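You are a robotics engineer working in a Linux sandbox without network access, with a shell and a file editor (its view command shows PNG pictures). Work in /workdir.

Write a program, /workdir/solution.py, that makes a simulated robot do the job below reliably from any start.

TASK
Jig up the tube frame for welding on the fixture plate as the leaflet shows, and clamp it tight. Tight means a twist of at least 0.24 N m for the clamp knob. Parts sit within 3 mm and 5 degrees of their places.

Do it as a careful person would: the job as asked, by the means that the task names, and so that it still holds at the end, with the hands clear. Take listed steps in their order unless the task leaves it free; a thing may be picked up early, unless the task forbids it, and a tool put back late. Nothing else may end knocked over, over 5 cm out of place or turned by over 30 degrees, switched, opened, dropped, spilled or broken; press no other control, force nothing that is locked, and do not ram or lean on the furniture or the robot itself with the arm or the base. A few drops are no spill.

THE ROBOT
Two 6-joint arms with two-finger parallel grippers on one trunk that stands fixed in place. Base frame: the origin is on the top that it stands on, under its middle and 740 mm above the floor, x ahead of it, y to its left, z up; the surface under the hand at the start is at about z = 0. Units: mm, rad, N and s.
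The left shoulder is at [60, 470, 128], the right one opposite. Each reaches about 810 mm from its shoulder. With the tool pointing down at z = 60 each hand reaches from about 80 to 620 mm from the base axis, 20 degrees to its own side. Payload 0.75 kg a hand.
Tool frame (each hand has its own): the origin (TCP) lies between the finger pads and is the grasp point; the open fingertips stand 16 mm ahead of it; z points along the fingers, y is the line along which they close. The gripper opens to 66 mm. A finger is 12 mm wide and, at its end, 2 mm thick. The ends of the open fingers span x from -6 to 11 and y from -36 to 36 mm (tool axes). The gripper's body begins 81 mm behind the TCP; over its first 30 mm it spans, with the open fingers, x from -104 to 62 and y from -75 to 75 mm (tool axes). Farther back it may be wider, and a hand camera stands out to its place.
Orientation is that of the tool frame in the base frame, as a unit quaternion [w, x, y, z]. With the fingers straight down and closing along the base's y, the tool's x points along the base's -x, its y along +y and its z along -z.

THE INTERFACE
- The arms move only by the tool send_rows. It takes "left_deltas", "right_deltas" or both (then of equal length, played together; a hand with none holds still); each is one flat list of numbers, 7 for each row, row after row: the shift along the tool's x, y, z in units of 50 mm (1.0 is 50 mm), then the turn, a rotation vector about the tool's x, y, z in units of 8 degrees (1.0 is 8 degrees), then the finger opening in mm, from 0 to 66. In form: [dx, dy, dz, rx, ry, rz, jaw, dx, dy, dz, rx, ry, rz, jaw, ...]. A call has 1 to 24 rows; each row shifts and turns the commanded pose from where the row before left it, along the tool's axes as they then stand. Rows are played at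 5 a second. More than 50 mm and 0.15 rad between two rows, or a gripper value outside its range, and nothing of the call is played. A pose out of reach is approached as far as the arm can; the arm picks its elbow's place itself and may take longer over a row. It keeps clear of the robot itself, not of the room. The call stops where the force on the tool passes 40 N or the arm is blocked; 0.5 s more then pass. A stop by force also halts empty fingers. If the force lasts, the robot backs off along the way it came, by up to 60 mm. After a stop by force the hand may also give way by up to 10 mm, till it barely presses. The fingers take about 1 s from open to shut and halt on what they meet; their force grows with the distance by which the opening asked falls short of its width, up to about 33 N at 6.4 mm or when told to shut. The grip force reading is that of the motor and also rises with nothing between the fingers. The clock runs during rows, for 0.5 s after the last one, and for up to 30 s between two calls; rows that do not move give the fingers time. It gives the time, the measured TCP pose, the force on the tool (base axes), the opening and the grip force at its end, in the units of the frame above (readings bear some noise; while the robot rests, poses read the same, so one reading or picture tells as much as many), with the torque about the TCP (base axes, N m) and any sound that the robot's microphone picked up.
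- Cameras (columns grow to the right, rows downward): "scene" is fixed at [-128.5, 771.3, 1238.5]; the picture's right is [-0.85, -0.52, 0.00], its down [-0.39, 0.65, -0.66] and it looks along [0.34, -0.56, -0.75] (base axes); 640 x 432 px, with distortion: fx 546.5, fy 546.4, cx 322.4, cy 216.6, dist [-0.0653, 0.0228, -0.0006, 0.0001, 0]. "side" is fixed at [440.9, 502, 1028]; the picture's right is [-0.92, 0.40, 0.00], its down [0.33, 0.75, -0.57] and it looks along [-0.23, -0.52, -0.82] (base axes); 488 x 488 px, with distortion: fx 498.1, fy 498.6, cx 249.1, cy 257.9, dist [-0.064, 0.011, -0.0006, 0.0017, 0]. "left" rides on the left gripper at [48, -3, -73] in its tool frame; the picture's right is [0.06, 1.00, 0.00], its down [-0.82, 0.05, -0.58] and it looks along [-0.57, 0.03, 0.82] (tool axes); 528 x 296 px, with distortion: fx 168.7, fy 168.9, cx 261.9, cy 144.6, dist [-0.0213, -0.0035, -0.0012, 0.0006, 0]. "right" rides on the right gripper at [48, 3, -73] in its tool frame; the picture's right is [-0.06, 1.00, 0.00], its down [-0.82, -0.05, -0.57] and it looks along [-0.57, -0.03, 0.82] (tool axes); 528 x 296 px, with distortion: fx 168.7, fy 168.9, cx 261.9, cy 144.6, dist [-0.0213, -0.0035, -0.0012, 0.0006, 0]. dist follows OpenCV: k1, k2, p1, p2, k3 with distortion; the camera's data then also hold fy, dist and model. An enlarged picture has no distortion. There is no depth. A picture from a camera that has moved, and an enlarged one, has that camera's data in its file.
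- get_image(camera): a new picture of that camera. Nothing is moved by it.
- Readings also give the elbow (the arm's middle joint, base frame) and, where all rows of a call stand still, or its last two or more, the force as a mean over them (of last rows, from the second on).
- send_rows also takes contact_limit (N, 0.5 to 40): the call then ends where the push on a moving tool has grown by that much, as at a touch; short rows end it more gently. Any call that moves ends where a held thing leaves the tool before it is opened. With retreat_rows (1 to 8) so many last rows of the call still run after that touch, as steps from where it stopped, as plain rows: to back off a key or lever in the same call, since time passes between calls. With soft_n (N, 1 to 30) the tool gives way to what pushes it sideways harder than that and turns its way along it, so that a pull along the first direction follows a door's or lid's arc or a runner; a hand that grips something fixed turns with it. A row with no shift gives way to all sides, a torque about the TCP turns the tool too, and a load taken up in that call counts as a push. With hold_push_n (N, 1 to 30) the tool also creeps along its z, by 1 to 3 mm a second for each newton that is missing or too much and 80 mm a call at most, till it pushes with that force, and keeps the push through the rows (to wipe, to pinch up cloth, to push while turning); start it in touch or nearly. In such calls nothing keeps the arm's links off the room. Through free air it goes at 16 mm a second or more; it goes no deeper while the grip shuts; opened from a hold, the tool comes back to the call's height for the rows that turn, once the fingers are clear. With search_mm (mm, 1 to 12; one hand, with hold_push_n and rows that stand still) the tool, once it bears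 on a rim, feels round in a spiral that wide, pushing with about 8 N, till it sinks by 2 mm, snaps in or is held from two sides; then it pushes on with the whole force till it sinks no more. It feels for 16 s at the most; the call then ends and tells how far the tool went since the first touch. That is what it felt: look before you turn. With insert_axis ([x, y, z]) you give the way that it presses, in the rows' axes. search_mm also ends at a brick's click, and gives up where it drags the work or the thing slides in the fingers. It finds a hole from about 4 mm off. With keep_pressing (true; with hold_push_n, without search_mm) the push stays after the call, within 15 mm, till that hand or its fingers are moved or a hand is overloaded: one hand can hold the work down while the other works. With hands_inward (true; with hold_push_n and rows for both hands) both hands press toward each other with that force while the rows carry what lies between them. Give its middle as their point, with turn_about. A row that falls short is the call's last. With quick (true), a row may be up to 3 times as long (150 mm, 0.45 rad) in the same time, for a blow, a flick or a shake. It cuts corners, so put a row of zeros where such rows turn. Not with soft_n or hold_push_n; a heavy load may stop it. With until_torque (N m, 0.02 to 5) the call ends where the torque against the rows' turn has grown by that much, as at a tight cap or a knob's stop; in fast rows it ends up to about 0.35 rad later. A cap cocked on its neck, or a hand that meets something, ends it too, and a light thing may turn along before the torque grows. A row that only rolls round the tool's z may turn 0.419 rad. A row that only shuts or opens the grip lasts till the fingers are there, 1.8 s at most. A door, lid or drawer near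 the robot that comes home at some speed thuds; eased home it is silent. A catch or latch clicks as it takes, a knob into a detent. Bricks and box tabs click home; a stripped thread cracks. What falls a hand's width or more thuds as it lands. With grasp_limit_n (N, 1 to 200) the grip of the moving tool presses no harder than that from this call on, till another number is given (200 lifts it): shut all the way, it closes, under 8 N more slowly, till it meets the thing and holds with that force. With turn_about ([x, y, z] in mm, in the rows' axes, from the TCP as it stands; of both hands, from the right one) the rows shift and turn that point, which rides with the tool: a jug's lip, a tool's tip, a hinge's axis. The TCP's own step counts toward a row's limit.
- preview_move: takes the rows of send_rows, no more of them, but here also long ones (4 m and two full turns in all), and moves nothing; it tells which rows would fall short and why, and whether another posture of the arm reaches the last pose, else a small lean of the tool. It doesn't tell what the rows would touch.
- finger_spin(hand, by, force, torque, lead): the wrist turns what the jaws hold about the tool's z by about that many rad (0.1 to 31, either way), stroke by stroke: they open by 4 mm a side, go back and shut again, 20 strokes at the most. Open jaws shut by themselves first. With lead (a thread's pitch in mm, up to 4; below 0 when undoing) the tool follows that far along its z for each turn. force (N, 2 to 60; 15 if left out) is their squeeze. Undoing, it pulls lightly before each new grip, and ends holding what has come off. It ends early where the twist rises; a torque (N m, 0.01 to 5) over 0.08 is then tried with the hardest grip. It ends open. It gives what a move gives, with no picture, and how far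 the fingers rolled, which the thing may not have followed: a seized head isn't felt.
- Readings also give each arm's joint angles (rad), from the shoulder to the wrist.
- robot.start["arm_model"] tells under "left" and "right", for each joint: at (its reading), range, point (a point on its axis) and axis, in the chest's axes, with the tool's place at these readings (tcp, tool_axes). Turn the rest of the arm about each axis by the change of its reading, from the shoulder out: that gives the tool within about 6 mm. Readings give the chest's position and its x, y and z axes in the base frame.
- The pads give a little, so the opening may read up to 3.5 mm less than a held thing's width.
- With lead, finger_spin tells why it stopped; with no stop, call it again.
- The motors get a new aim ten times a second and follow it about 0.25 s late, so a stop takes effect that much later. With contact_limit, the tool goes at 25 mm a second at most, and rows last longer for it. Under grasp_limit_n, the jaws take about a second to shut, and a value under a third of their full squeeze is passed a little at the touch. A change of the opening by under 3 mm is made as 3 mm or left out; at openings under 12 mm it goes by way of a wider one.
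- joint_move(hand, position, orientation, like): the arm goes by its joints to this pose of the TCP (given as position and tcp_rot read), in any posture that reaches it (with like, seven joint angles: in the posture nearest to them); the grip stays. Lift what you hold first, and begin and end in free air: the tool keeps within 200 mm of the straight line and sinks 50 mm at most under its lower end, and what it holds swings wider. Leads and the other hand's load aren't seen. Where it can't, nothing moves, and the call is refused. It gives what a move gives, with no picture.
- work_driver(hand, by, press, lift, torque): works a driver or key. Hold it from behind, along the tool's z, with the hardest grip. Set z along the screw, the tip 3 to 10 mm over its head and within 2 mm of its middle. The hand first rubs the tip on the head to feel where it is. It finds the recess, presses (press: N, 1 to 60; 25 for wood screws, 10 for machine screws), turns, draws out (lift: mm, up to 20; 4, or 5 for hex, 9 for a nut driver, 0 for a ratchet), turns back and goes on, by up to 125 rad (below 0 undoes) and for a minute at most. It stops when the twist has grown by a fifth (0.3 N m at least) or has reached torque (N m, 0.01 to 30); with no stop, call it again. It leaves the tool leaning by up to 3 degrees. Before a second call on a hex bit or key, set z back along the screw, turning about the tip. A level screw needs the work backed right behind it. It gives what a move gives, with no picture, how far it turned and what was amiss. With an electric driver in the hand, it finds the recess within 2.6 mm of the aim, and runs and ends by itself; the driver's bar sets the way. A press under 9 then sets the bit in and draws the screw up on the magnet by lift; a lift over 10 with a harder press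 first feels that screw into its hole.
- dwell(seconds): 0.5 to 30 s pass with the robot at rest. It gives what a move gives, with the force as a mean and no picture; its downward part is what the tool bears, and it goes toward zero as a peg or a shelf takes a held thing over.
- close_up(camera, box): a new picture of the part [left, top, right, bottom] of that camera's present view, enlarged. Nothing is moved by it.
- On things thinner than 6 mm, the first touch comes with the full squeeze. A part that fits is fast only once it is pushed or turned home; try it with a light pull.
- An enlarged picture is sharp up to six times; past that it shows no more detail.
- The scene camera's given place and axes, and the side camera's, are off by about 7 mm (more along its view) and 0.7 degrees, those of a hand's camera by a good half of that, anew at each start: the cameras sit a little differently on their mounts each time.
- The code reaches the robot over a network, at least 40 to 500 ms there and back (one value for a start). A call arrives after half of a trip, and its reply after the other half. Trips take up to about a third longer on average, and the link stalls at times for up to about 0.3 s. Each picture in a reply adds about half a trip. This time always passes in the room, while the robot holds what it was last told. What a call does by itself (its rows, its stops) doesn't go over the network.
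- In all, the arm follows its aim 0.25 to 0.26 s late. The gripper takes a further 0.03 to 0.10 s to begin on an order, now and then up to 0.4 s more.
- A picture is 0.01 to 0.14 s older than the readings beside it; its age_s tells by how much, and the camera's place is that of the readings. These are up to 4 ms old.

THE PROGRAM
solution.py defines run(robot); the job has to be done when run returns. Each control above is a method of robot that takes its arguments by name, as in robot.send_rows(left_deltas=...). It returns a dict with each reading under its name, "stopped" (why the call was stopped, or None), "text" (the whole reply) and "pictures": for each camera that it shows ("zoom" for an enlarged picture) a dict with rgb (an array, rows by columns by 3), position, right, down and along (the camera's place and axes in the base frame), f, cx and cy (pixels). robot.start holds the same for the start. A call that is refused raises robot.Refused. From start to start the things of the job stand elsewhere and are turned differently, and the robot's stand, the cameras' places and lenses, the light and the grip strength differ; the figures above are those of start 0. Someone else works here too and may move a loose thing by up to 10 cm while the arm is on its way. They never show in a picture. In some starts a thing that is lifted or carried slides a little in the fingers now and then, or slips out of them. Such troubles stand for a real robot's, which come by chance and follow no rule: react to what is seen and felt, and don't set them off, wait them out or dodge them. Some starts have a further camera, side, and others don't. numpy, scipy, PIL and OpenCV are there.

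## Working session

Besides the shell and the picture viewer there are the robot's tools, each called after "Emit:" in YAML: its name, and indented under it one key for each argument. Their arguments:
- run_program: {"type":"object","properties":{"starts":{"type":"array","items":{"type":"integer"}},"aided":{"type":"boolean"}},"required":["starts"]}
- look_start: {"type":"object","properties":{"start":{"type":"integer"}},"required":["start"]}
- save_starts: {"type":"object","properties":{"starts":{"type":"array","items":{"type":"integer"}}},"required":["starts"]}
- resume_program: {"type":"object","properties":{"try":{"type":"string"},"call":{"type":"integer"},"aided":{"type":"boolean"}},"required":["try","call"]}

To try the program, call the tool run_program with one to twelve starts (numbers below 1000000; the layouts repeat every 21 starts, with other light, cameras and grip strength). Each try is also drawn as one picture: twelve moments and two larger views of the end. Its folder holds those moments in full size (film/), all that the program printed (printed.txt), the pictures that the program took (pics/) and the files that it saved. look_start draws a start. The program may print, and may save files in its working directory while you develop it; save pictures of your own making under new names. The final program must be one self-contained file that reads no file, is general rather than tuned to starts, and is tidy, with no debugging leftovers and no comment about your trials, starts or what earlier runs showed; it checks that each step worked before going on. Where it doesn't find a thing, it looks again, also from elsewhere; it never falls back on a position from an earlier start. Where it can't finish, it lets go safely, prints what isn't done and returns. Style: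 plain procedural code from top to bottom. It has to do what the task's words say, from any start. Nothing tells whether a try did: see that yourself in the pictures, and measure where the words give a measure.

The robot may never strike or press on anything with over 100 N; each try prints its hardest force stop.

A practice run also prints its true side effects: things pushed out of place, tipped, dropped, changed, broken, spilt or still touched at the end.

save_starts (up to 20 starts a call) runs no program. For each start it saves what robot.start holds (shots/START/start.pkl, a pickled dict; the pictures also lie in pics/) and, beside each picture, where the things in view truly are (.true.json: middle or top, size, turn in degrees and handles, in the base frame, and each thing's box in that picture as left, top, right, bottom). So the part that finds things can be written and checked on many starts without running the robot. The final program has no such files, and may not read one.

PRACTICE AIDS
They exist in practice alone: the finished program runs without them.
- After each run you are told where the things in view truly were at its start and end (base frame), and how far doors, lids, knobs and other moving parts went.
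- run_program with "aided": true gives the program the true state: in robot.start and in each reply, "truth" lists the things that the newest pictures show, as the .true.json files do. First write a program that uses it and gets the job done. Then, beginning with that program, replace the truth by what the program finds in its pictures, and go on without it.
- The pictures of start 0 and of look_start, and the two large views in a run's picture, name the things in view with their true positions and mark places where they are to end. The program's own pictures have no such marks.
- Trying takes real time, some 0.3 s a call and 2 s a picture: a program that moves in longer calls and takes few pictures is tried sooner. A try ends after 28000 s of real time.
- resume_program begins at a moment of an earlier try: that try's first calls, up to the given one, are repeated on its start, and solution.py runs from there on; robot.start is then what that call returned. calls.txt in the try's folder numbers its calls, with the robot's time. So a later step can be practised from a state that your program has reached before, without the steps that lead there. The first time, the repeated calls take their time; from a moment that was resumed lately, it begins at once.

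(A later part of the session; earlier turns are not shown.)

```bash
cd /workdir && cat src/a_base.py src/b_vision.py
```

```text
import itertools
from types import SimpleNamespace

import cv2
import numpy as np
from scipy import ndimage
from scipy.optimize import least_squares
from scipy.spatial import ConvexHull


# ---------------------------------------------------------------- poses

DOWN = np.diag([-1.0, 1.0, -1.0, 1.0])


def pose(rotation, position):
    matrix = np.eye(4)
    matrix[:3, :3], matrix[:3, 3] = rotation, position
    return matrix


def shift(x=0.0, y=0.0, z=0.0):
    return pose(np.eye(3), (x, y, z))


def rotation_of(vector):
    return cv2.Rodrigues(np.asarray(vector, float))[0]


def vector_of(rotation):
    """The rotation vector of a rotation of less than half a turn."""
    skew = np.array([rotation[2, 1] - rotation[1, 2], rotation[0, 2] - rotation[2, 0],
                     rotation[1, 0] - rotation[0, 1]]) / 2
    sine = np.linalg.norm(skew)
    angle = np.arctan2(sine, (np.trace(rotation[:3, :3]) - 1) / 2)
    return skew if sine < 1e-9 else skew * angle / sine


def turn(x=0.0, y=0.0, z=0.0):
    """A pose that only turns, by a rotation vector in degrees."""
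    return pose(rotation_of(np.radians([x, y, z])), 0)


def nudge(six):
    return pose(rotation_of(six[3:]), six[:3])


def six_of(matrix):
    return np.r_[matrix[:3, 3], vector_of(matrix)]


def inverse(matrix):
    return pose(matrix[:3, :3].T, -matrix[:3, :3].T @ matrix[:3, 3])


def carry(matrix, points):
    return np.asarray(points, float) @ matrix[:3, :3].T + matrix[:3, 3]


def heading(matrix):
    return np.degrees(np.arctan2(matrix[1, 0], matrix[0, 0]))


def facing(tool):
    return heading(tool @ DOWN)


def wrap(degrees, period=360):
    return (degrees + period / 2) % period - period / 2


def squared_up(rotation):
    left, _, right = np.linalg.svd(rotation)
    return left @ right


def hand_pose(position, yaw=0.0, pitch=0.0, roll=0.0):
    """The tool pointing down; a positive pitch leans its top away from the camera's side."""
    return shift(*position) @ turn(z=yaw) @ turn(y=pitch) @ turn(x=roll) @ DOWN


# ---------------------------------------------------------------- the arms

JOINTS = [0, 1, 3, 4, 5, 6]
MIDDLES, SPANS = np.array([0, -0.3, 1.65, 0, 0.2, 0]), np.array([3, 1.48, 1.35, 3, 1.95, 2.95])
OPEN = 66.0
# How far each joint stays off its command after it has turned down (first row) and up (second row).
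LAG = np.array([[4.0, 23.0, 7.0, -2.0, 4.5, 8.5], [-4.0, -7.0, -4.0, -10.0, -2.5, -0.5]]) / 1000

# What is calibrated for each arm, with the spread expected of it.
OFFSETS, SAG, MOUNT, STAND = slice(0, 6), slice(6, 12), slice(12, 18), slice(18, 22)
CALIBRATION_SPREAD = np.r_[np.radians([0.001, 1, 1, 3, 3, 3]), np.radians([0.001, 0.5, 0.5, 0.5, 0.5, 0.001]),
                           3, 3, 5, np.radians([0.3, 0.3, 0.3]), 40, 40, 4, 0.1]


class Trouble(Exception):
    """A step that could not be done."""


def make_arm(robot, name):
    model = robot.start["arm_model"][name]
    chest = np.array(robot.start["chest position"]) * [0, 0, 1]
    axes = np.array(model["axis"])[JOINTS]
    arm = SimpleNamespace(
        robot=robot, name=name, rest=np.array(model["at"])[JOINTS],
        points=np.array(model["point"])[JOINTS] + chest,
        axes=axes / np.linalg.norm(axes, axis=1)[:, None],
        tool=pose(squared_up(np.array(model["tool_axes"]).T), np.array(model["tcp"]) + chest),
        calibration=np.zeros(22), sightings=[], greys=np.zeros((0, 3)),
        jaw=OPEN, held=None, trim=np.eye(4), lag=LAG.copy(), wall=-700)
    take_reading(arm, robot.start)
    arm.aim = arm.read
    arm.lens = view_of(robot.start["pictures"][name])
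    arm.mount = inverse(arm.read) @ arm.lens.pose
    return arm


def chain(arm, angles):
    """The tool's pose at these joint angles, and how each joint moves it."""
    matrix, points, axes = np.eye(4), [], []
    for point, axis, angle in zip(arm.points, arm.axes, angles - arm.rest):
        points.append(carry(matrix, point))
        axes.append(matrix[:3, :3] @ axis)
        rotation = rotation_of(axis * angle)
        matrix = matrix @ pose(rotation, point - rotation @ point)
    matrix = matrix @ arm.tool
    return matrix, np.r_[np.cross(axes, matrix[:3, 3] - np.array(points)).T, np.array(axes).T]


def true_tool(arm, angles, calibration=None):
    """Where the tool truly is when the motors read these angles."""
    known = arm.calibration if calibration is None else calibration
    lever = -chain(arm, angles)[1][2] / 300
    x, y, z, yaw = known[STAND]
    return nudge([x, y, z, 0, 0, yaw]) @ chain(arm, angles + known[OFFSETS] + known[SAG] * lever)[0]


def miss(goal, actual):
    return np.r_[goal[:3, 3] - actual[:3, 3], vector_of(goal[:3, :3] @ actual[:3, :3].T)]


def angles_for(arm, goal, truly=True):
    """Joint angles that bring the tool to a pose, or None where it is out of reach or the upper arm meets the wall."""
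    side = 1 if arm.name == "right" else -1
    wrist = carry(goal, [0, 0, -200]) - arm.points[1]
    bearing = np.arctan2(wrist[1], wrist[0])
    angles = np.array([side * bearing, 0, 1.7, 0, 1.4, side * (bearing - np.radians(facing(goal)))])
    for _ in range(40):
        matrix, jacobian = chain(arm, angles)
        error = miss(goal, arm.trim @ true_tool(arm, angles) if truly else matrix)
        if np.abs(error * [1, 1, 1, 200, 200, 200]).max() < 0.01:
            knee = arm.points[1][1] + side * 300 * np.sin(angles[0]) * np.sin(angles[1])
            return angles if (np.abs(angles - MIDDLES) < SPANS).all() and knee > arm.wall + 38 else None
        step = np.linalg.lstsq(jacobian, error, rcond=None)[0]
        angles = angles + step / max(1, np.abs(step).max() / 0.3)
    return None


def take_reading(arm, reply):
    """Keep a reply's readings; the joint angles are sharpened with the finer reading of the tool."""
    w, *xyz = reply[arm.name + "_tcp_rot"]
    half = np.arctan2(np.linalg.norm(xyz), w)
    arm.read = pose(rotation_of(2 * half * np.array(xyz) / np.linalg.norm(xyz)), reply[arm.name + "_position"])
    angles = np.array(reply[arm.name + "_joint angles"])[JOINTS]
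    matrix, jacobian = chain(arm, angles)
    weight = np.array([10, 10, 10, 1200, 1200, 1200])
    arm.angles = angles + np.linalg.lstsq(np.r_[jacobian * weight[:, None], np.eye(6) * 2000],
                                          np.r_[miss(arm.read, matrix) * weight, np.zeros(6)], rcond=None)[0]
    arm.gap = reply[arm.name + "_finger_gap"]
    arm.push, arm.twist = reply[arm.name + "_force"][2], reply[arm.name + "_moment"][2]


def where(arm):
    return arm.trim @ true_tool(arm, arm.angles)


def between(first, second, share):
    """A pose on the straight way between two; the wrist never turns through its stop."""
    turned = (1 - share) * vector_of(first @ DOWN) + share * vector_of(second @ DOWN)
    return pose(rotation_of(turned), (1 - share) * first[:3, 3] + share * second[:3, 3]) @ DOWN


def play(arm, aims, jaw=None, **options):
    """Send commanded poses, one to a row. Gives the last reply."""
    arm.jaw = arm.jaw if jaw is None else float(jaw)
    for first in range(0, len(aims), 24):
        rows = []
        for aim in aims[first:first + 24]:
            step = six_of(inverse(arm.aim) @ aim)
            rows += [*(step[:3] / 50), *(np.degrees(step[3:]) / 8), arm.jaw]
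            arm.aim = aim
        reply = arm.robot.send_rows(**{arm.name + "_deltas": [float(value) for value in rows]}, **options)
        take_reading(arm, reply)
        if reply["stopped"]:
            arm.aim = arm.read
        if arm.held and arm.gap < 2 * SIZES[arm.held.kind][1] - 9:
            raise Trouble("the %s slipped out of the fingers" % arm.held.kind)
        if reply["stopped"]:
            if "the torque grew" in reply["stopped"]:
                break
            raise Trouble(reply["stopped"])
    return reply


def steps_to(first, second, pace):
    distance = np.linalg.norm(second[:3, 3] - first[:3, 3])
    angle = np.linalg.norm(vector_of(second @ DOWN) - vector_of(first @ DOWN))
    count = int(max(1, np.ceil(distance / pace), np.ceil(angle / 0.14)))
    return [between(first, second, (k + 1) / count) for k in range(count)]


def command_for(arm, angles, way):
    """The command that brings each joint to its angle against its friction, coming the given way (-1 to 1)."""
    return chain(arm, angles - (arm.lag[0] * (1 - way) + arm.lag[1] * (1 + way)) / 2)[0]


def move(arm, *goals, pace=40, jaw=None, rest=1, learn=True):
    """Go through true poses along straight lines, leading each joint by what its friction holds back."""
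    aims, angles = [arm.aim], arm.angles
    for goal in goals:
        start, angles = angles, angles_for(arm, goal)
        if angles is None:
            raise Trouble("a pose is out of the %s arm's reach" % arm.name)
        way = np.clip((angles - start) / 0.0007, -1, 1)
        if pace < 20:
            aims += steps_to(aims[-1], command_for(arm, start, way), 40)
        aims += steps_to(aims[-1], command_for(arm, angles, way), pace)
    reply = play(arm, aims[1:] + aims[-1:] * rest, jaw)
    if learn and rest:
        for row, sign in enumerate((-1, 1)):
            arm.lag[row] += (way == sign) * 0.4 * (arm.angles - angles)
        arm.lag = np.clip(arm.lag, LAG - 0.012, LAG + 0.012)
    return reply


# ---------------------------------------------------------------- pictures

def camera_pose(picture):
    axes = np.array([picture["right"], picture["down"], picture["along"]]).T
    return pose(squared_up(axes), picture["position"])


def view_of(picture):
    """A picture in linear light, in which blur does not shift an edge, with its camera's data."""
    return SimpleNamespace(
        image=(picture["rgb"].astype(np.float32) / 255) ** 2.2, pose=camera_pose(picture),
        focal=np.array([picture["f"], picture.get("fy", picture["f"])]),
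        middle=np.array([picture["cx"], picture["cy"]]) - 0.5,
        lens=np.array(picture.get("dist", np.zeros(5)), float), fingers=[])


def look(arm, box=None):
    """A view from the hand's camera, or an enlarged part of it, with the camera's true pose."""
    if box is None:
        view = view_of(arm.robot.get_image(camera=arm.name)["pictures"][arm.name])
    else:
        view = view_of(arm.robot.close_up(camera=arm.name, box=[int(edge) for edge in box])["pictures"]["zoom"])
    view.angles, view.gap = arm.angles, arm.gap
    view.read = inverse(chain(arm, arm.angles)[0]) @ view.pose
    return locate_view(arm, view)


def look_at(arm, points, margin=6):
    """An enlarged view that holds these points of the base frame, as far as the camera sees them."""
    lens = SimpleNamespace(**vars(arm.lens))
    lens.pose = where(arm) @ arm.mount @ nudge(arm.calibration[MOUNT])
    size = np.array(lens.image.shape[1::-1])
    pixels = np.clip(project(lens, points), 0, size)
    half = size * np.clip(((np.ptp(pixels, axis=0) + 2 * margin) / size).max(), 1 / 6, 0.95) / 2
    middle = np.clip((pixels.min(0) + pixels.max(0)) / 2, half, size - half)
    return look(arm, np.r_[middle - half, middle + half].round())


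def locate_view(arm, view):
    view.white = np.median(arm.greys, axis=0) if len(arm.greys) else np.zeros(3)
    view.mount = arm.mount @ nudge(arm.calibration[MOUNT])
    view.pose = arm.trim @ true_tool(arm, view.angles) @ view.read @ nudge(arm.calibration[MOUNT])
    view.fingers = [(inverse(view.mount) @ turn(z=side) @ shift(y=view.gap / 2), solid)
                    for side in (0, 180) for solid in FINGER]
    return view


def to_pixels(view, local):
    depth = np.maximum(local[..., 2], 1.0)
    x, y = local[..., 0] / depth, local[..., 1] / depth
    k1, k2, p1, p2, k3 = view.lens
    square = np.minimum(x * x + y * y, 4.5)
    gain = 1 + square * (k1 + square * (k2 + square * k3))
    bent = np.stack([x * gain + 2 * p1 * x * y + p2 * (square + 2 * x * x),
                     y * gain + p1 * (square + 2 * y * y) + 2 * p2 * x * y], -1)
    return bent * view.focal + view.middle


def project(view, points):
    return to_pixels(view, carry(inverse(view.pose), points))


def in_frame(view, pixels, margin):
    height, width = view.image.shape[:2]
    return ((pixels >= margin) & (pixels <= np.array([width, height]) - 1 - margin)).all(-1)


def sample(image, pixels):
    pixels = pixels.astype(np.float32)
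    return cv2.remap(image, pixels[..., 0], pixels[..., 1], cv2.INTER_LINEAR, borderMode=cv2.BORDER_REPLICATE)


# ---------------------------------------------------------------- shapes

def solid_of(corners):
    """A convex solid, as the planes that bound it."""
    return np.unique(ConvexHull(corners).equations.round(6), axis=0)


def block(half_x, half_y, low, high):
    return solid_of(list(itertools.product((-half_x, half_x), (-half_y, half_y), (low, high))))


def circle(radius, z, x=0.0, y=0.0, count=32):
    """Points along an edge: each row holds a point and the edge's direction there."""
    angle = (np.arange(count) + 0.5) * 2 * np.pi / count
    cos, sin = np.cos(angle), np.sin(angle)
    return np.c_[x + radius * cos, y + radius * sin, np.full(count, z), -sin, cos, np.zeros(count)]


def drum(radius, low, high, x=0.0):
    return solid_of(np.r_[circle(radius, low, x, count=16), circle(radius, high, x, count=16)][:, :3])


def segment(start, end, spacing=2.5):
    start, end = np.array(start, float), np.array(end, float)
    length = np.linalg.norm(end - start)
    share = np.linspace(1.5, length - 1.5, max(2, int(length / spacing)))[:, None] / length
    return np.c_[start + share * (end - start), np.tile((end - start) / length, (len(share), 1))]


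def rectangle(half_x, half_y, z):
    return np.concatenate([segment((-half_x, side * half_y, z), (half_x, side * half_y, z), 3.0) for side in (-1, 1)]
                          + [segment((side * half_x, -half_y, z), (side * half_x, half_y, z), 1.5) for side in (-1, 1)])


def flanks(eye, radius, low, high, x=0.0):
    """The two lines along which an upright cylinder is outlined, seen from the eye."""
    distance = np.hypot(eye[0] - x, eye[1])
    if distance < 1.2 * radius:
        return np.zeros((0, 6))
    angles = np.arctan2(eye[1], eye[0] - x) + np.arccos(radius / distance) * np.array([-1, 1])
    feet = np.c_[x + radius * np.cos(angles), radius * np.sin(angles)]
    return np.concatenate([segment((*foot, low), (*foot, high), 1.5) for foot in feet])


def blocked(eye, points, solid, margin):
    """Which of the points the solid, grown by the margin, hides from the eye."""
    room = margin - solid[:, 3] - solid[:, :3] @ eye
    rate = (points - eye) @ solid[:, :3].T
    reach = room / np.where(np.abs(rate) < 1e-9, 1e-9, rate)
    enter = np.where(rate < -1e-9, reach, 0).max(1)
    return enter < np.where(rate >= -1e-9, reach, 1).min(1).clip(max=1)


def visible(view, points, others, margin=1.0):
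    """Which points (base frame) are in the picture, with neither a finger nor one of the others in front."""
    local = carry(inverse(view.pose), points)
    seen = in_frame(view, to_pixels(view, local), 3) & (local[:, 2] > 20)
    screens = [(view.pose @ place, solid, 1.5) for place, solid in view.fingers]
    screens += [(other.pose, solid, margin) for other in others for solid in SHAPES[other.kind].solids]
    for place, solid, grown in screens:
        back = inverse(place)
        seen[seen] = ~blocked(carry(back, view.pose[:3, 3]), carry(back, points[seen]), solid, grown)
    return seen


def edges_in_view(view, kind, place, others):
    """The edge points of a thing, in its own frame, that this view can see."""
    shape = SHAPES[kind]
    eye = carry(inverse(place), view.pose[:3, 3])
    edges = np.concatenate([shape.edges] + [flanks(eye, *cylinder) for cylinder in shape.cylinders])
    for solid in shape.solids:
        edges = edges[~blocked(eye, edges[:, :3], solid, -0.15)]
    return edges[visible(view, carry(place, edges[:, :3]), others)]


# ---------------------------------------------------------------- fitting shapes to pictures

def contrast_across(view, local, ahead, reach):
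    """Pixels of edge points, their normals, steps along these and the picture's slope and level there."""
    pixels = to_pixels(view, local)
    along = to_pixels(view, ahead) - pixels
    normals = along[:, ::-1] * [1, -1] / (np.linalg.norm(along, axis=1)[:, None] + 1e-9)
    steps = np.arange(-reach - 2.5, reach + 2.6, 0.5)
    profile = sample(view.image, pixels[:, None] + steps[None, :, None] * normals[:, None])
    slope = np.linalg.norm(ndimage.gaussian_filter1d(profile, 1.7, axis=1, order=1), axis=2) * 2
    level = np.linalg.norm(ndimage.gaussian_filter1d(profile, 3.0, axis=1), axis=2) + 0.015
    return pixels, normals, steps, slope, level


def nearest_edges(view, local, ahead, reach):
    """For each point the best edge across it within reach (pixels): place, normal and clearness."""
    pixels, normals, steps, slope, level = contrast_across(view, local, ahead, reach)
    inner = slope[:, 1:-1]
    peak = (inner >= slope[:, :-2]) & (inner > slope[:, 2:]) & (np.abs(steps[1:-1]) <= reach)
    clear = np.where(peak, np.clip((inner / level[:, 1:-1] - 0.025) / 0.12, 0, 1), 0)
    best = (clear * np.exp(-(steps[1:-1] / reach) ** 2)).argmax(1)
    rows = np.arange(len(best))
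    before, at, after = slope[rows, best], slope[rows, best + 1], slope[rows, best + 2]
    offset = steps[best + 1] + 0.25 * np.clip((before - after) / np.minimum(before - 2 * at + after, -1e-9), -1, 1)
    return pixels + normals * offset[:, None], normals, clear[rows, best]


def fit_pose(views, kind, start, spread, others=(), reaches=(2.5, 1.5, 1.0, 0.6, 0.4), expected=None, about=np.eye(4)):
    """Fit a thing's edges to the views. The spread (mm and degrees, about a frame that is given in the thing's own)
    says how far it may lie from the expected pose; the reaches (mm) say how far its edges are sought, round by round."""
    expected = start if expected is None else expected
    seen_from = np.array([six_of(inverse(about) @ nudge(step) @ about) for step in np.eye(6) * 1e-4]).T / 1e-4
    stiffness = seen_from.T / np.r_[spread[:3], np.radians(spread[3:])] ** 2 @ seen_from
    place, result = start, SimpleNamespace(pose=start, share=0.0, count=0, information=np.zeros((6, 6)), marks=[])
    for reach in reaches:
        marks = []
        for view in views:
            edges = edges_in_view(view, kind, place, others)
            if len(edges):
                local = inverse(view.pose) @ place
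                points = carry(local, edges[:, :3])
                scale = view.focal[0] / np.median(points[:, 2])
                span = max(1.5, round(2 * reach * scale) / 2)
                marks.append((view, edges[:, :3], span,
                              *nearest_edges(view, points, carry(local, edges[:, :3] + 0.1 * edges[:, 3:]), span)))
        if not marks:
            return result
        spans = np.concatenate([np.full(len(mark[1]), mark[2]) for mark in marks])
        clear = np.concatenate([mark[5] for mark in marks])
        for _ in range(3):
            errors = edge_errors(marks, place)
            slopes = np.array([(errors - edge_errors(marks, place @ nudge(step))) / step.sum()
                               for step in np.diag([0.01] * 3 + [1e-4] * 3)]).T
            weights = clear / (1 + (3 * errors / spans) ** 2) ** 2 / (0.6 * spans) ** 2
            information = (slopes.T * weights) @ slopes
            pull = (slopes.T * weights) @ errors - stiffness @ six_of(inverse(expected) @ place)
            place = place @ nudge(np.linalg.solve(information + stiffness, pull))
        good = (clear > 0.15) & (np.abs(errors) < 0.6 * spans)
        result = SimpleNamespace(pose=place, share=good.mean(), count=good.sum(), information=information, marks=marks)
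    return result


def edge_errors(marks, place):
    return np.concatenate([((found - project(view, carry(place, points))) * normals).sum(1)
                           for view, points, _, found, normals, _ in marks])


def from_above(view, corner, size, z, grain, others=()):
    """The view laid onto a level plane (rows along x, columns along y), and where it shows that plane."""
    grid = np.stack(np.meshgrid(*[corner[k] + grain * np.arange(int(size[k] / grain)) for k in (0, 1)], [z],
                                indexing="ij"), -1)[:, :, 0]
    coarse = grid[::2, ::2]
    seen = visible(view, coarse.reshape(-1, 3), others, 2).reshape(coarse.shape[:2])
    seen = seen.repeat(2, 0).repeat(2, 1)[:grid.shape[0], :grid.shape[1]]
    return sample(view.image, project(view, grid)), seen
```

```bash
cd /workdir && cat src/c_parts.py src/d_calib.py src/e_spot.py
```

```text
# ---------------------------------------------------------------- the things of the job

PLATE_TOP, RACK_TOP = 32.0, 20.0
HOLES = np.array([(x, y, 0.0) for x in range(-100, 101, 50) for y in range(-125, 126, 50)])
BUSHES = (HOLES[:, 0] == 0) & (np.abs(HOLES[:, 1]) == 75)

FINGER = [solid_of([(x, y, z) for back, front, thick, z in levels for x in (back, front) for y in (0, thick)])
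          for levels in ([(-2, 11, 2, 16), (-22, 25, 22, -45)], [(-25, 29, 23, -42), (-25, 29, 26, -85)])]


def lobes(radius, z):
    """An outline of the knob's six-lobed head."""
    angle = (np.arange(48) + 0.5) * np.pi / 24
    points = [np.c_[np.cos(at), np.sin(at), 0 * at] * (radius * (1 + np.cos(6 * at) / 15))[:, None]
              for at in (angle, angle + 0.01)]
    ahead = points[1] - points[0]
    return np.c_[points[0] + [0, 0, z], ahead / np.linalg.norm(ahead, axis=1)[:, None]]


def bar(half_x, half_y, height, *marks):
    return SimpleNamespace(edges=np.concatenate([rectangle(half_x, half_y, 0), *marks]),
                           solids=[block(half_x, half_y, -height, 0)], cylinders=[])


# The origin of each thing is the middle of its top, and its x runs along its length.
SHAPES = {
    "plate": SimpleNamespace(
        edges=np.concatenate([circle(9.5 if bush else 8.17, 0, x, y, 20) for (x, y, _), bush in zip(HOLES, BUSHES)]),
        solids=[block(125, 150, -PLATE_TOP, -1.2)], cylinders=[]),
    "stop": SimpleNamespace(
        edges=np.concatenate([circle(10.5, 0), circle(12, -1.5), circle(12, -20)]),
        solids=[drum(11.9, -20, -1.5)], cylinders=[(12, -19, -2)]),
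    "fence": bar(75, 12, 13, circle(5, 0, -50, count=24), circle(5, 0, 50, count=24)),
    "long tube": bar(112, 12, 25),
    "short tube": bar(62, 12, 25),
    "strap": bar(85, 11, 10, circle(5.85, 0)),
    "knob": SimpleNamespace(
        edges=np.concatenate([lobes(15.5, 0), lobes(18, -3), lobes(18, -13),
                              circle(10.3, -27), circle(4.7, -64.6), circle(3.3, -67.8)]),
        solids=[drum(14.4, -13, 0), drum(16.7, -13, -3), drum(10, -27, -24), drum(4.6, -64.5, -27), drum(3.2, -67.7, -64)],
        cylinders=[(4.85, -63, -30)]),
}


def thing(kind, place, score=1.0):
    return SimpleNamespace(kind=kind, pose=place, score=score)


# ---------------------------------------------------------------- finding the plate and calibrating the arms

BENCH_CORNER, BENCH_SIZE = np.array([40.0, -640.0]), np.array([560.0, 940.0])


def peaks(score, size, floor):
    found = np.argwhere((score == ndimage.maximum_filter(score, size)) & (score > floor))
    return found[np.argsort(-score[tuple(found.T)])]


def spot_plate(view):
    """The plate's pose from its grid of holes, or None unless all four sides of the grid are seen."""
    top, seen = from_above(view, BENCH_CORNER, BENCH_SIZE, PLATE_TOP, 2)
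    grey = np.log(top + 0.004).mean(2)
    dark = seen * (ndimage.gaussian_filter(grey, 6) - ndimage.gaussian_filter(grey, 2))
    near = ndimage.gaussian_filter(ndimage.maximum_filter(np.clip(dark, 0.1, 0.4), 5), 1.5)
    best_score = 0
    for yaw, scale in itertools.product(range(-45, 46, 3), (0.92, 0.96, 1, 1.04, 1.08)):
        offsets = np.round(carry(turn(z=yaw), HOLES[~BUSHES])[:, :2] * scale / 2).astype(int)
        score = sum(np.roll(near, -offset, (0, 1)) for offset in offsets)[50:-50, 60:-60]
        if score.max() > best_score:
            middle = np.add(np.unravel_index(score.argmax(), score.shape), (50, 60))
            best_score, cells = score.max(), middle + offsets
            guess = shift(*(BENCH_CORNER + 2 * middle), PLATE_TOP) @ turn(z=yaw)
    holes, spots = [], []
    for hole, cell in zip(HOLES[~BUSHES], cells):
        patch = dark[max(cell[0] - 6, 0):cell[0] + 7, max(cell[1] - 6, 0):cell[1] + 7]
        if patch.shape == (13, 13) and patch[1:-1, 1:-1].max() >= max(patch.max(), 0.2):
            holes.append(hole)
            spots.append([*(BENCH_CORNER + 2 * (cell - 6 + np.unravel_index(patch.argmax(), patch.shape))), PLATE_TOP])
    if len(holes) < 16:
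        return None
    holes, pixels = np.array(holes), project(view, spots)
    fit = least_squares(lambda six: (project(view, carry(guess @ nudge(six), holes)) - pixels).ravel(),
                        np.zeros(6), loss="cauchy", x_scale=[1, 1, 1, 0.003, 0.003, 0.003])
    holes = holes[np.hypot(*fit.fun.reshape(-1, 2).T) < 2]
    sides = [(holes[:, axis] == end).sum() for axis, end in ((0, -100), (0, 100), (1, -125), (1, 125))]
    return guess @ nudge(fit.x) if min(sides) >= 2 else None


def search_shift(views, kind, start, moves, others):
    """Of the given small moves of a thing, the pose whose edges lie best on those of the views."""
    scores = np.zeros(len(moves))
    for view in views:
        edges = edges_in_view(view, kind, start, others)
        edges = edges[::1 + len(edges) // 200]
        soft = cv2.GaussianBlur(view.image, (0, 0), 1.3)
        level = np.linalg.norm(cv2.GaussianBlur(view.image, (0, 0), 2.5), axis=2, keepdims=True) + 0.015
        slope_y, slope_x = [slope / level for slope in np.gradient(soft, axis=(0, 1))]
        if len(edges):
            places = inverse(view.pose) @ start @ np.array(moves)
            pixels, ahead = [to_pixels(view, points @ places[:, :3, :3].transpose(0, 2, 1) + places[:, None, :3, 3])
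                             for points in (edges[:, :3], edges[:, :3] + 0.1 * edges[:, 3:])]
            along = (ahead - pixels) / (np.linalg.norm(ahead - pixels, axis=2, keepdims=True) + 1e-9)
            across = sample(slope_x, pixels) * along[..., 1:] - sample(slope_y, pixels) * along[..., :1]
            scores += (np.tanh(np.linalg.norm(across, axis=2) / 0.12) * in_frame(view, pixels, 1)).sum(1)
    return start @ moves[scores.argmax()]


def sight_plate(arm, plate, view, start, others=(), doubt=0.0):
    """Fit the plate in a view and keep what that tells about the arm. Gives whether it was seen."""
    if doubt:
        steps = np.arange(-doubt, doubt + 0.1, 1.5)
        start = search_shift([view], "plate", start, [shift(x, y) for x in steps for y in steps], others)
    reaches = (4, 3, 2, 1.5, 1, 0.7) if doubt else (1.5, 1, 0.7)
    fit = fit_pose([view], "plate", start, np.array([3, 3, 3, 1, 1, 1]) * (3 if doubt else 0.5), others, reaches)
    if fit.count < 40 or fit.share < 0.6:
        return False
    floor = np.diag(np.r_[np.full(3, 0.12), np.radians([0.03] * 3)] ** 2)
    doubts = np.linalg.inv(fit.information + np.eye(6) * 1e-4) + floor
    arm.sightings.append((view.angles, view.read, inverse(view.pose) @ fit.pose, np.linalg.cholesky(np.linalg.inv(doubts)).T))
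    between_holes = carry(fit.pose, list(itertools.product(range(-75, 76, 50), range(-100, 101, 50), [0])))
    pixels = project(view, between_holes[visible(view, between_holes, others)])
    greys = np.log(sample(cv2.blur(view.image, (5, 5)), pixels[None])[0] + 0.002)
    arm.greys = np.r_[arm.greys, greys - greys[:, 1:2]]
    recalibrate(arm, plate)
    return True


def recalibrate(arm, plate):
    """Find the joint offsets, sag, camera mount and stand that explain all sightings of the plate."""
    def errors(known):
        rows = [weight @ six_of(inverse(true_tool(arm, angles, known) @ read @ nudge(known[MOUNT]) @ seen) @ plate.pose)
                for angles, read, seen, weight in arm.sightings]
        return np.concatenate(rows + [known / CALIBRATION_SPREAD])

    arm.calibration = least_squares(errors, arm.calibration, x_scale=CALIBRATION_SPREAD, max_nfev=6).x


# Poses from which each arm sights the plate: the tool's place from the plate's middle, then yaw, pitch and roll.
SIGHTS = {
    "right": [((-45, 0, 130), 0, 0, 0), ((0, 0, 70), 0, 25, 0), ((0, -70, 70), 90, -15, 0), ((70, -70, 70), 90, 20, 0),
              ((-60, 80, 70), -90, 20, 0), ((-60, -60, 70), 0, -25, -20), ((20, 80, 70), 0, 0, 20)],
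    "left": [((-20, 170, 150), -90, -15, 0), ((0, 150, 70), -90, -25, 0), ((-50, 150, 70), -20, 0, -20),
             ((30, 170, 70), -140, -10, 15), ((0, 170, 80), -90, 0, 0), ((-70, 140, 70), 10, 10, -25)]}
HOME = {"left": hand_pose((300, 440, 240)), "right": hand_pose((300, -400, 240))}


def find_plate(arm):
    """Look for the plate from above the bench, and from elsewhere if need be."""
    for position in ((220, -215, 280), (160, -200, 280), (280, -200, 260), (220, -130, 250), (220, -300, 280)):
        move(arm, hand_pose(position), rest=2)
        view = look(arm)
        seen = spot_plate(view)
        if seen is not None:
            plate = thing("plate", shift(*seen[:2, 3], PLATE_TOP) @ turn(z=heading(seen)))
            if sight_plate(arm, plate, view, seen, doubt=3):
                return plate
    raise Trouble("the fixture plate was not found")


def calibrate(arm, plate):
    """Sight the plate from several sides to learn where the arm's tool and camera truly are."""
    for offset, *angles in SIGHTS[arm.name]:
        goal = hand_pose(plate.pose[:3, 3] + offset, *angles)
        if angles_for(arm, goal) is not None:
            move(arm, goal, rest=2)
            if arm.sightings:
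                sight_plate(arm, plate, look(arm, (100, 0, 428, 184)), plate.pose, doubt=12)
            else:
                view = look(arm)
                seen = spot_plate(view)
                if seen is not None:
                    sight_plate(arm, plate, view, seen, doubt=3)
    if len(arm.sightings) < 3:
        raise Trouble("the %s arm could not be calibrated on the plate" % arm.name)
    if arm.name == "right":
        x, y, z, yaw = arm.calibration[STAND]
        plate.pose = inverse(nudge([x, y, 0, 0, 0, yaw])) @ plate.pose
        arm.calibration[STAND] = 0, 0, z, 0


# ---------------------------------------------------------------- spotting the parts

# Half length, half width and the height of the top where each kind of part is laid out.
SIZES = {"stop": (12, 12, 40), "fence": (75, 12, 33), "long tube": (112, 12.5, 25), "short tube": (62, 12.5, 25),
         "strap": (85, 11, 10), "knob": (18, 18, 75)}
TUBES = ("long tube", "short tube")
ROUND = ("stop", "knob")


def likeness(colours, white, kind):
    """How well each pixel has the colour of this kind of thing, from 0 to 1."""
    red, green, blue = np.moveaxis(np.log(colours + 0.002) - white, -1, 0)
    warm, yellow = red - green, green - blue
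    if kind == "stop":
        margin = np.minimum(yellow - warm - 0.72, 0.9 - warm)
    elif kind == "knob":
        margin = np.minimum(warm - 0.95 + 0.5 * (colours[..., 0] > 0.93), yellow - 1.2)
    elif kind == "fence":
        margin = warm - yellow - 0.5
    elif kind == "strap":
        margin = -np.maximum(warm, yellow) - 0.4
    elif kind == "wood":
        margin = np.minimum(np.minimum(yellow - 0.3, 0.9 - warm), 0.35 - np.abs(yellow - warm - 0.3))
    else:
        margin = np.minimum(0.22 - np.abs(warm), 0.33 - np.abs(yellow))
    return np.clip(0.5 + margin / 0.2, 0, 1)


def template(kind):
    """Points on a part's top, and four groups of points just outside it."""
    length, width, _ = SIZES[kind]
    if kind in ROUND:
        core = np.r_[circle(0.3 * width, 0, count=4), circle(0.72 * width, 0, count=8)]
        return core[:, :3], circle(width + 7, 0, count=24)[:, :3].reshape(4, 6, 3)
    core = np.array([(x, y, 0) for x in np.linspace(5 - length, length - 5, 10) for y in (-5, 5)])
    sides = [[(x, side * (width + 7), 0) for x in np.linspace(8 - length, length - 8, 6)] for side in (-1, 1)]
    ends = [[(side * (length + 8), y, 0) for y in np.linspace(-5, 5, 6)] for side in (-1, 1)]
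    return core, np.array(sides + ends)


def spot(view, kind, middle, reach, others, z=None):
    """Scored poses at which a part of this kind may lie, within reach of a point."""
    length, _, laid_out = SIZES[kind]
    z = laid_out if z is None else z
    corner = np.asarray(middle[:2]) - reach - length - 12
    top, seen = from_above(view, corner, np.full(2, 2 * (reach + length + 12)), z, 2, others)
    like, bright = likeness(top, view.white, kind), np.log(top[..., 1] + 0.002)
    if kind in TUBES and seen.any():
        like *= bright > np.median(bright[seen]) - 1.3
    layers = cv2.GaussianBlur(np.dstack([like * seen, bright * seen, seen]).astype(np.float32), (0, 0), 1.2)
    stride = 1 if kind in ROUND else 2
    stands_out = np.maximum(like - cv2.blur(like, (30, 30)), bright - cv2.blur(bright, (30, 30)))
    cells = stride * np.argwhere(((layers[..., 0] > 0.6) & (stands_out > 0.15))[::stride, ::stride])
    cells = cells[np.linalg.norm(corner + 2 * cells - middle[:2], axis=1) < reach][:30000]
    if not len(cells):
        return []
    core, outside = template(kind)
    yaws = [0] if kind in ROUND else np.arange(-90, 90, 3)
    scores = []
    for yaw in yaws:
        inner, outer = [sample(layers, cells[:, None, ::-1] + carry(turn(z=yaw), points.reshape(-1, 3))[:, 1::-1] / 2)
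                        for points in (core, outside)]
        inner, outer = inner.mean(1), outer.reshape(-1, 4, 6, 3)
        colour, shown = inner[:, 0] / (inner[:, 2] + 1e-3), outer[..., 2].mean(2)
        contrast = colour[:, None] - outer[..., 0].mean(2) / (shown + 1e-3)
        if kind in TUBES and z > PLATE_TOP + 10:
            around = np.where(outer[..., 2] > 0.5, outer[..., 1] / (outer[..., 2] + 1e-3), -9).max(2)
            contrast = np.maximum(contrast, 1.5 * ((inner[:, 1] / (inner[:, 2] + 1e-3))[:, None] - around))
        contrast = np.clip(contrast, 0, 1) * shown + 0.3 * (1 - shown)
        scores.append(colour ** 2 * inner[:, 2] * (0.7 * contrast.mean(1) + 0.3 * contrast.min(1)))
    best, score = np.argmax(scores, axis=0), np.max(scores, axis=0)
    return strongest([thing(kind, shift(*(corner + 2 * cells[k]), z) @ turn(z=yaws[best[k]]), score[k])
                      for k in np.argsort(-score)[:400] if score[k] > 0.3])


def overlap(first, second):
    """Whether two parts, seen from above, take up the same place."""
    points = carry(inverse(second.pose) @ first.pose, template(first.kind)[0])
    return (np.abs(points[:, :2]) < SIZES[second.kind][:2]).all(1).mean() > 0.15


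def strongest(things):
    """Of findings that are rivals for one place, the best."""
    kept = []
    for found in sorted(things, key=lambda found: -found.score):
        if not any(alike(found, other) and overlap(found, other) for other in kept):
            kept.append(found)
    return kept


def alike(first, second):
    return first.kind == second.kind or first.kind in TUBES and second.kind in TUBES


def shows_colour(view, part, others):
    """How much of a part's top has its colour in this view, or None where most of the top is hidden."""
    points = carry(part.pose, template(part.kind)[0])
    seen = visible(view, points, others)
    if seen.mean() < 0.6:
        return None
    return likeness(sample(view.image, project(view, points[seen])[None]), view.white, part.kind).mean()


def note(job, view, middle, reach, kinds=tuple(SIZES)):
    """Bring the list of loose parts up to date with what this view shows round a point."""
    screens = job.placed + [job.plate]
    for part in list(job.loose):
        colour = shows_colour(view, part, screens)
        if colour is not None and np.linalg.norm(part.pose[:2, 3] - view.pose[:2, 3]) < 260 and colour < 0.4:
            job.loose = [other for other in job.loose if other is not part]
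    for kind in sorted(kinds, key=lambda kind: -SIZES[kind][2]):
        knobs = [part for part in job.loose if part.kind == "knob" and kind == "stop"]
        found = spot(view, kind, middle, reach, screens + knobs)
        job.loose = strongest(job.loose + [part for part in found if part.score > 0.5 and on_bench(job, part)])


def on_bench(job, part):
    x, y = part.pose[:2, 3]
    clear_of_robot = min(np.hypot(x - arm.points[0][0], y - arm.points[0][1]) for arm in (job.left, job.right)) > 140
    return clear_of_robot and 60 < x < 620 and job.right.wall < y < (330 if part.kind in TUBES else 200)


def find_wall(job, view):
    """The wall stands where the wood of the bench ends on the right."""
    corner = np.array([180.0, -700.0])
    top, seen = from_above(view, corner, (340, 200), 0, 2)
    yellow = np.minimum(np.log((top[..., 1] + 0.002) / (top[..., 2] + 0.002)) + view.white[2], 0.7)
    shown = seen.sum(0) > 20
    rise = ndimage.gaussian_filter1d((yellow * seen).sum(0) / np.maximum(seen.sum(0), 1), 2, order=1)
    rise *= ndimage.minimum_filter1d(shown, 11)
    if rise.max() > 0.02:
        job.right.wall = corner[1] + 2 * rise.argmax()


def vantage(arm, point, yaw, height=265):
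    """A pose from which the camera sees a strip of the bench through this point, clear of the fingers."""
    for pitch, lift in itertools.product((10, 0, -10, -20), (height, height - 60)):
        ahead = 48 - lift * np.tan(np.radians(10 - pitch))
        goal = shift(*point, lift - 75) @ turn(z=yaw) @ hand_pose((ahead, 0, 0), 0, pitch)
        if angles_for(arm, goal) is not None and min(goal[1, 3], carry(goal, [0, 0, -100])[1]) > -505:
            return goal
    return None


# The strips of the bench, each with the arm that looks at it and the way its camera faces.
STRIPS = [("right", (470, -170), 0), ("right", (330, -530), 90), ("right", (330, -430), 90), ("right", (290, -10), 90),
          ("left", (300, 70), -90), ("left", (300, 180), -90), ("right", (130, -200), 0),
          ("right", (300, -300), 90), ("right", (300, -150), 90), ("left", (300, 280), -90)]
```

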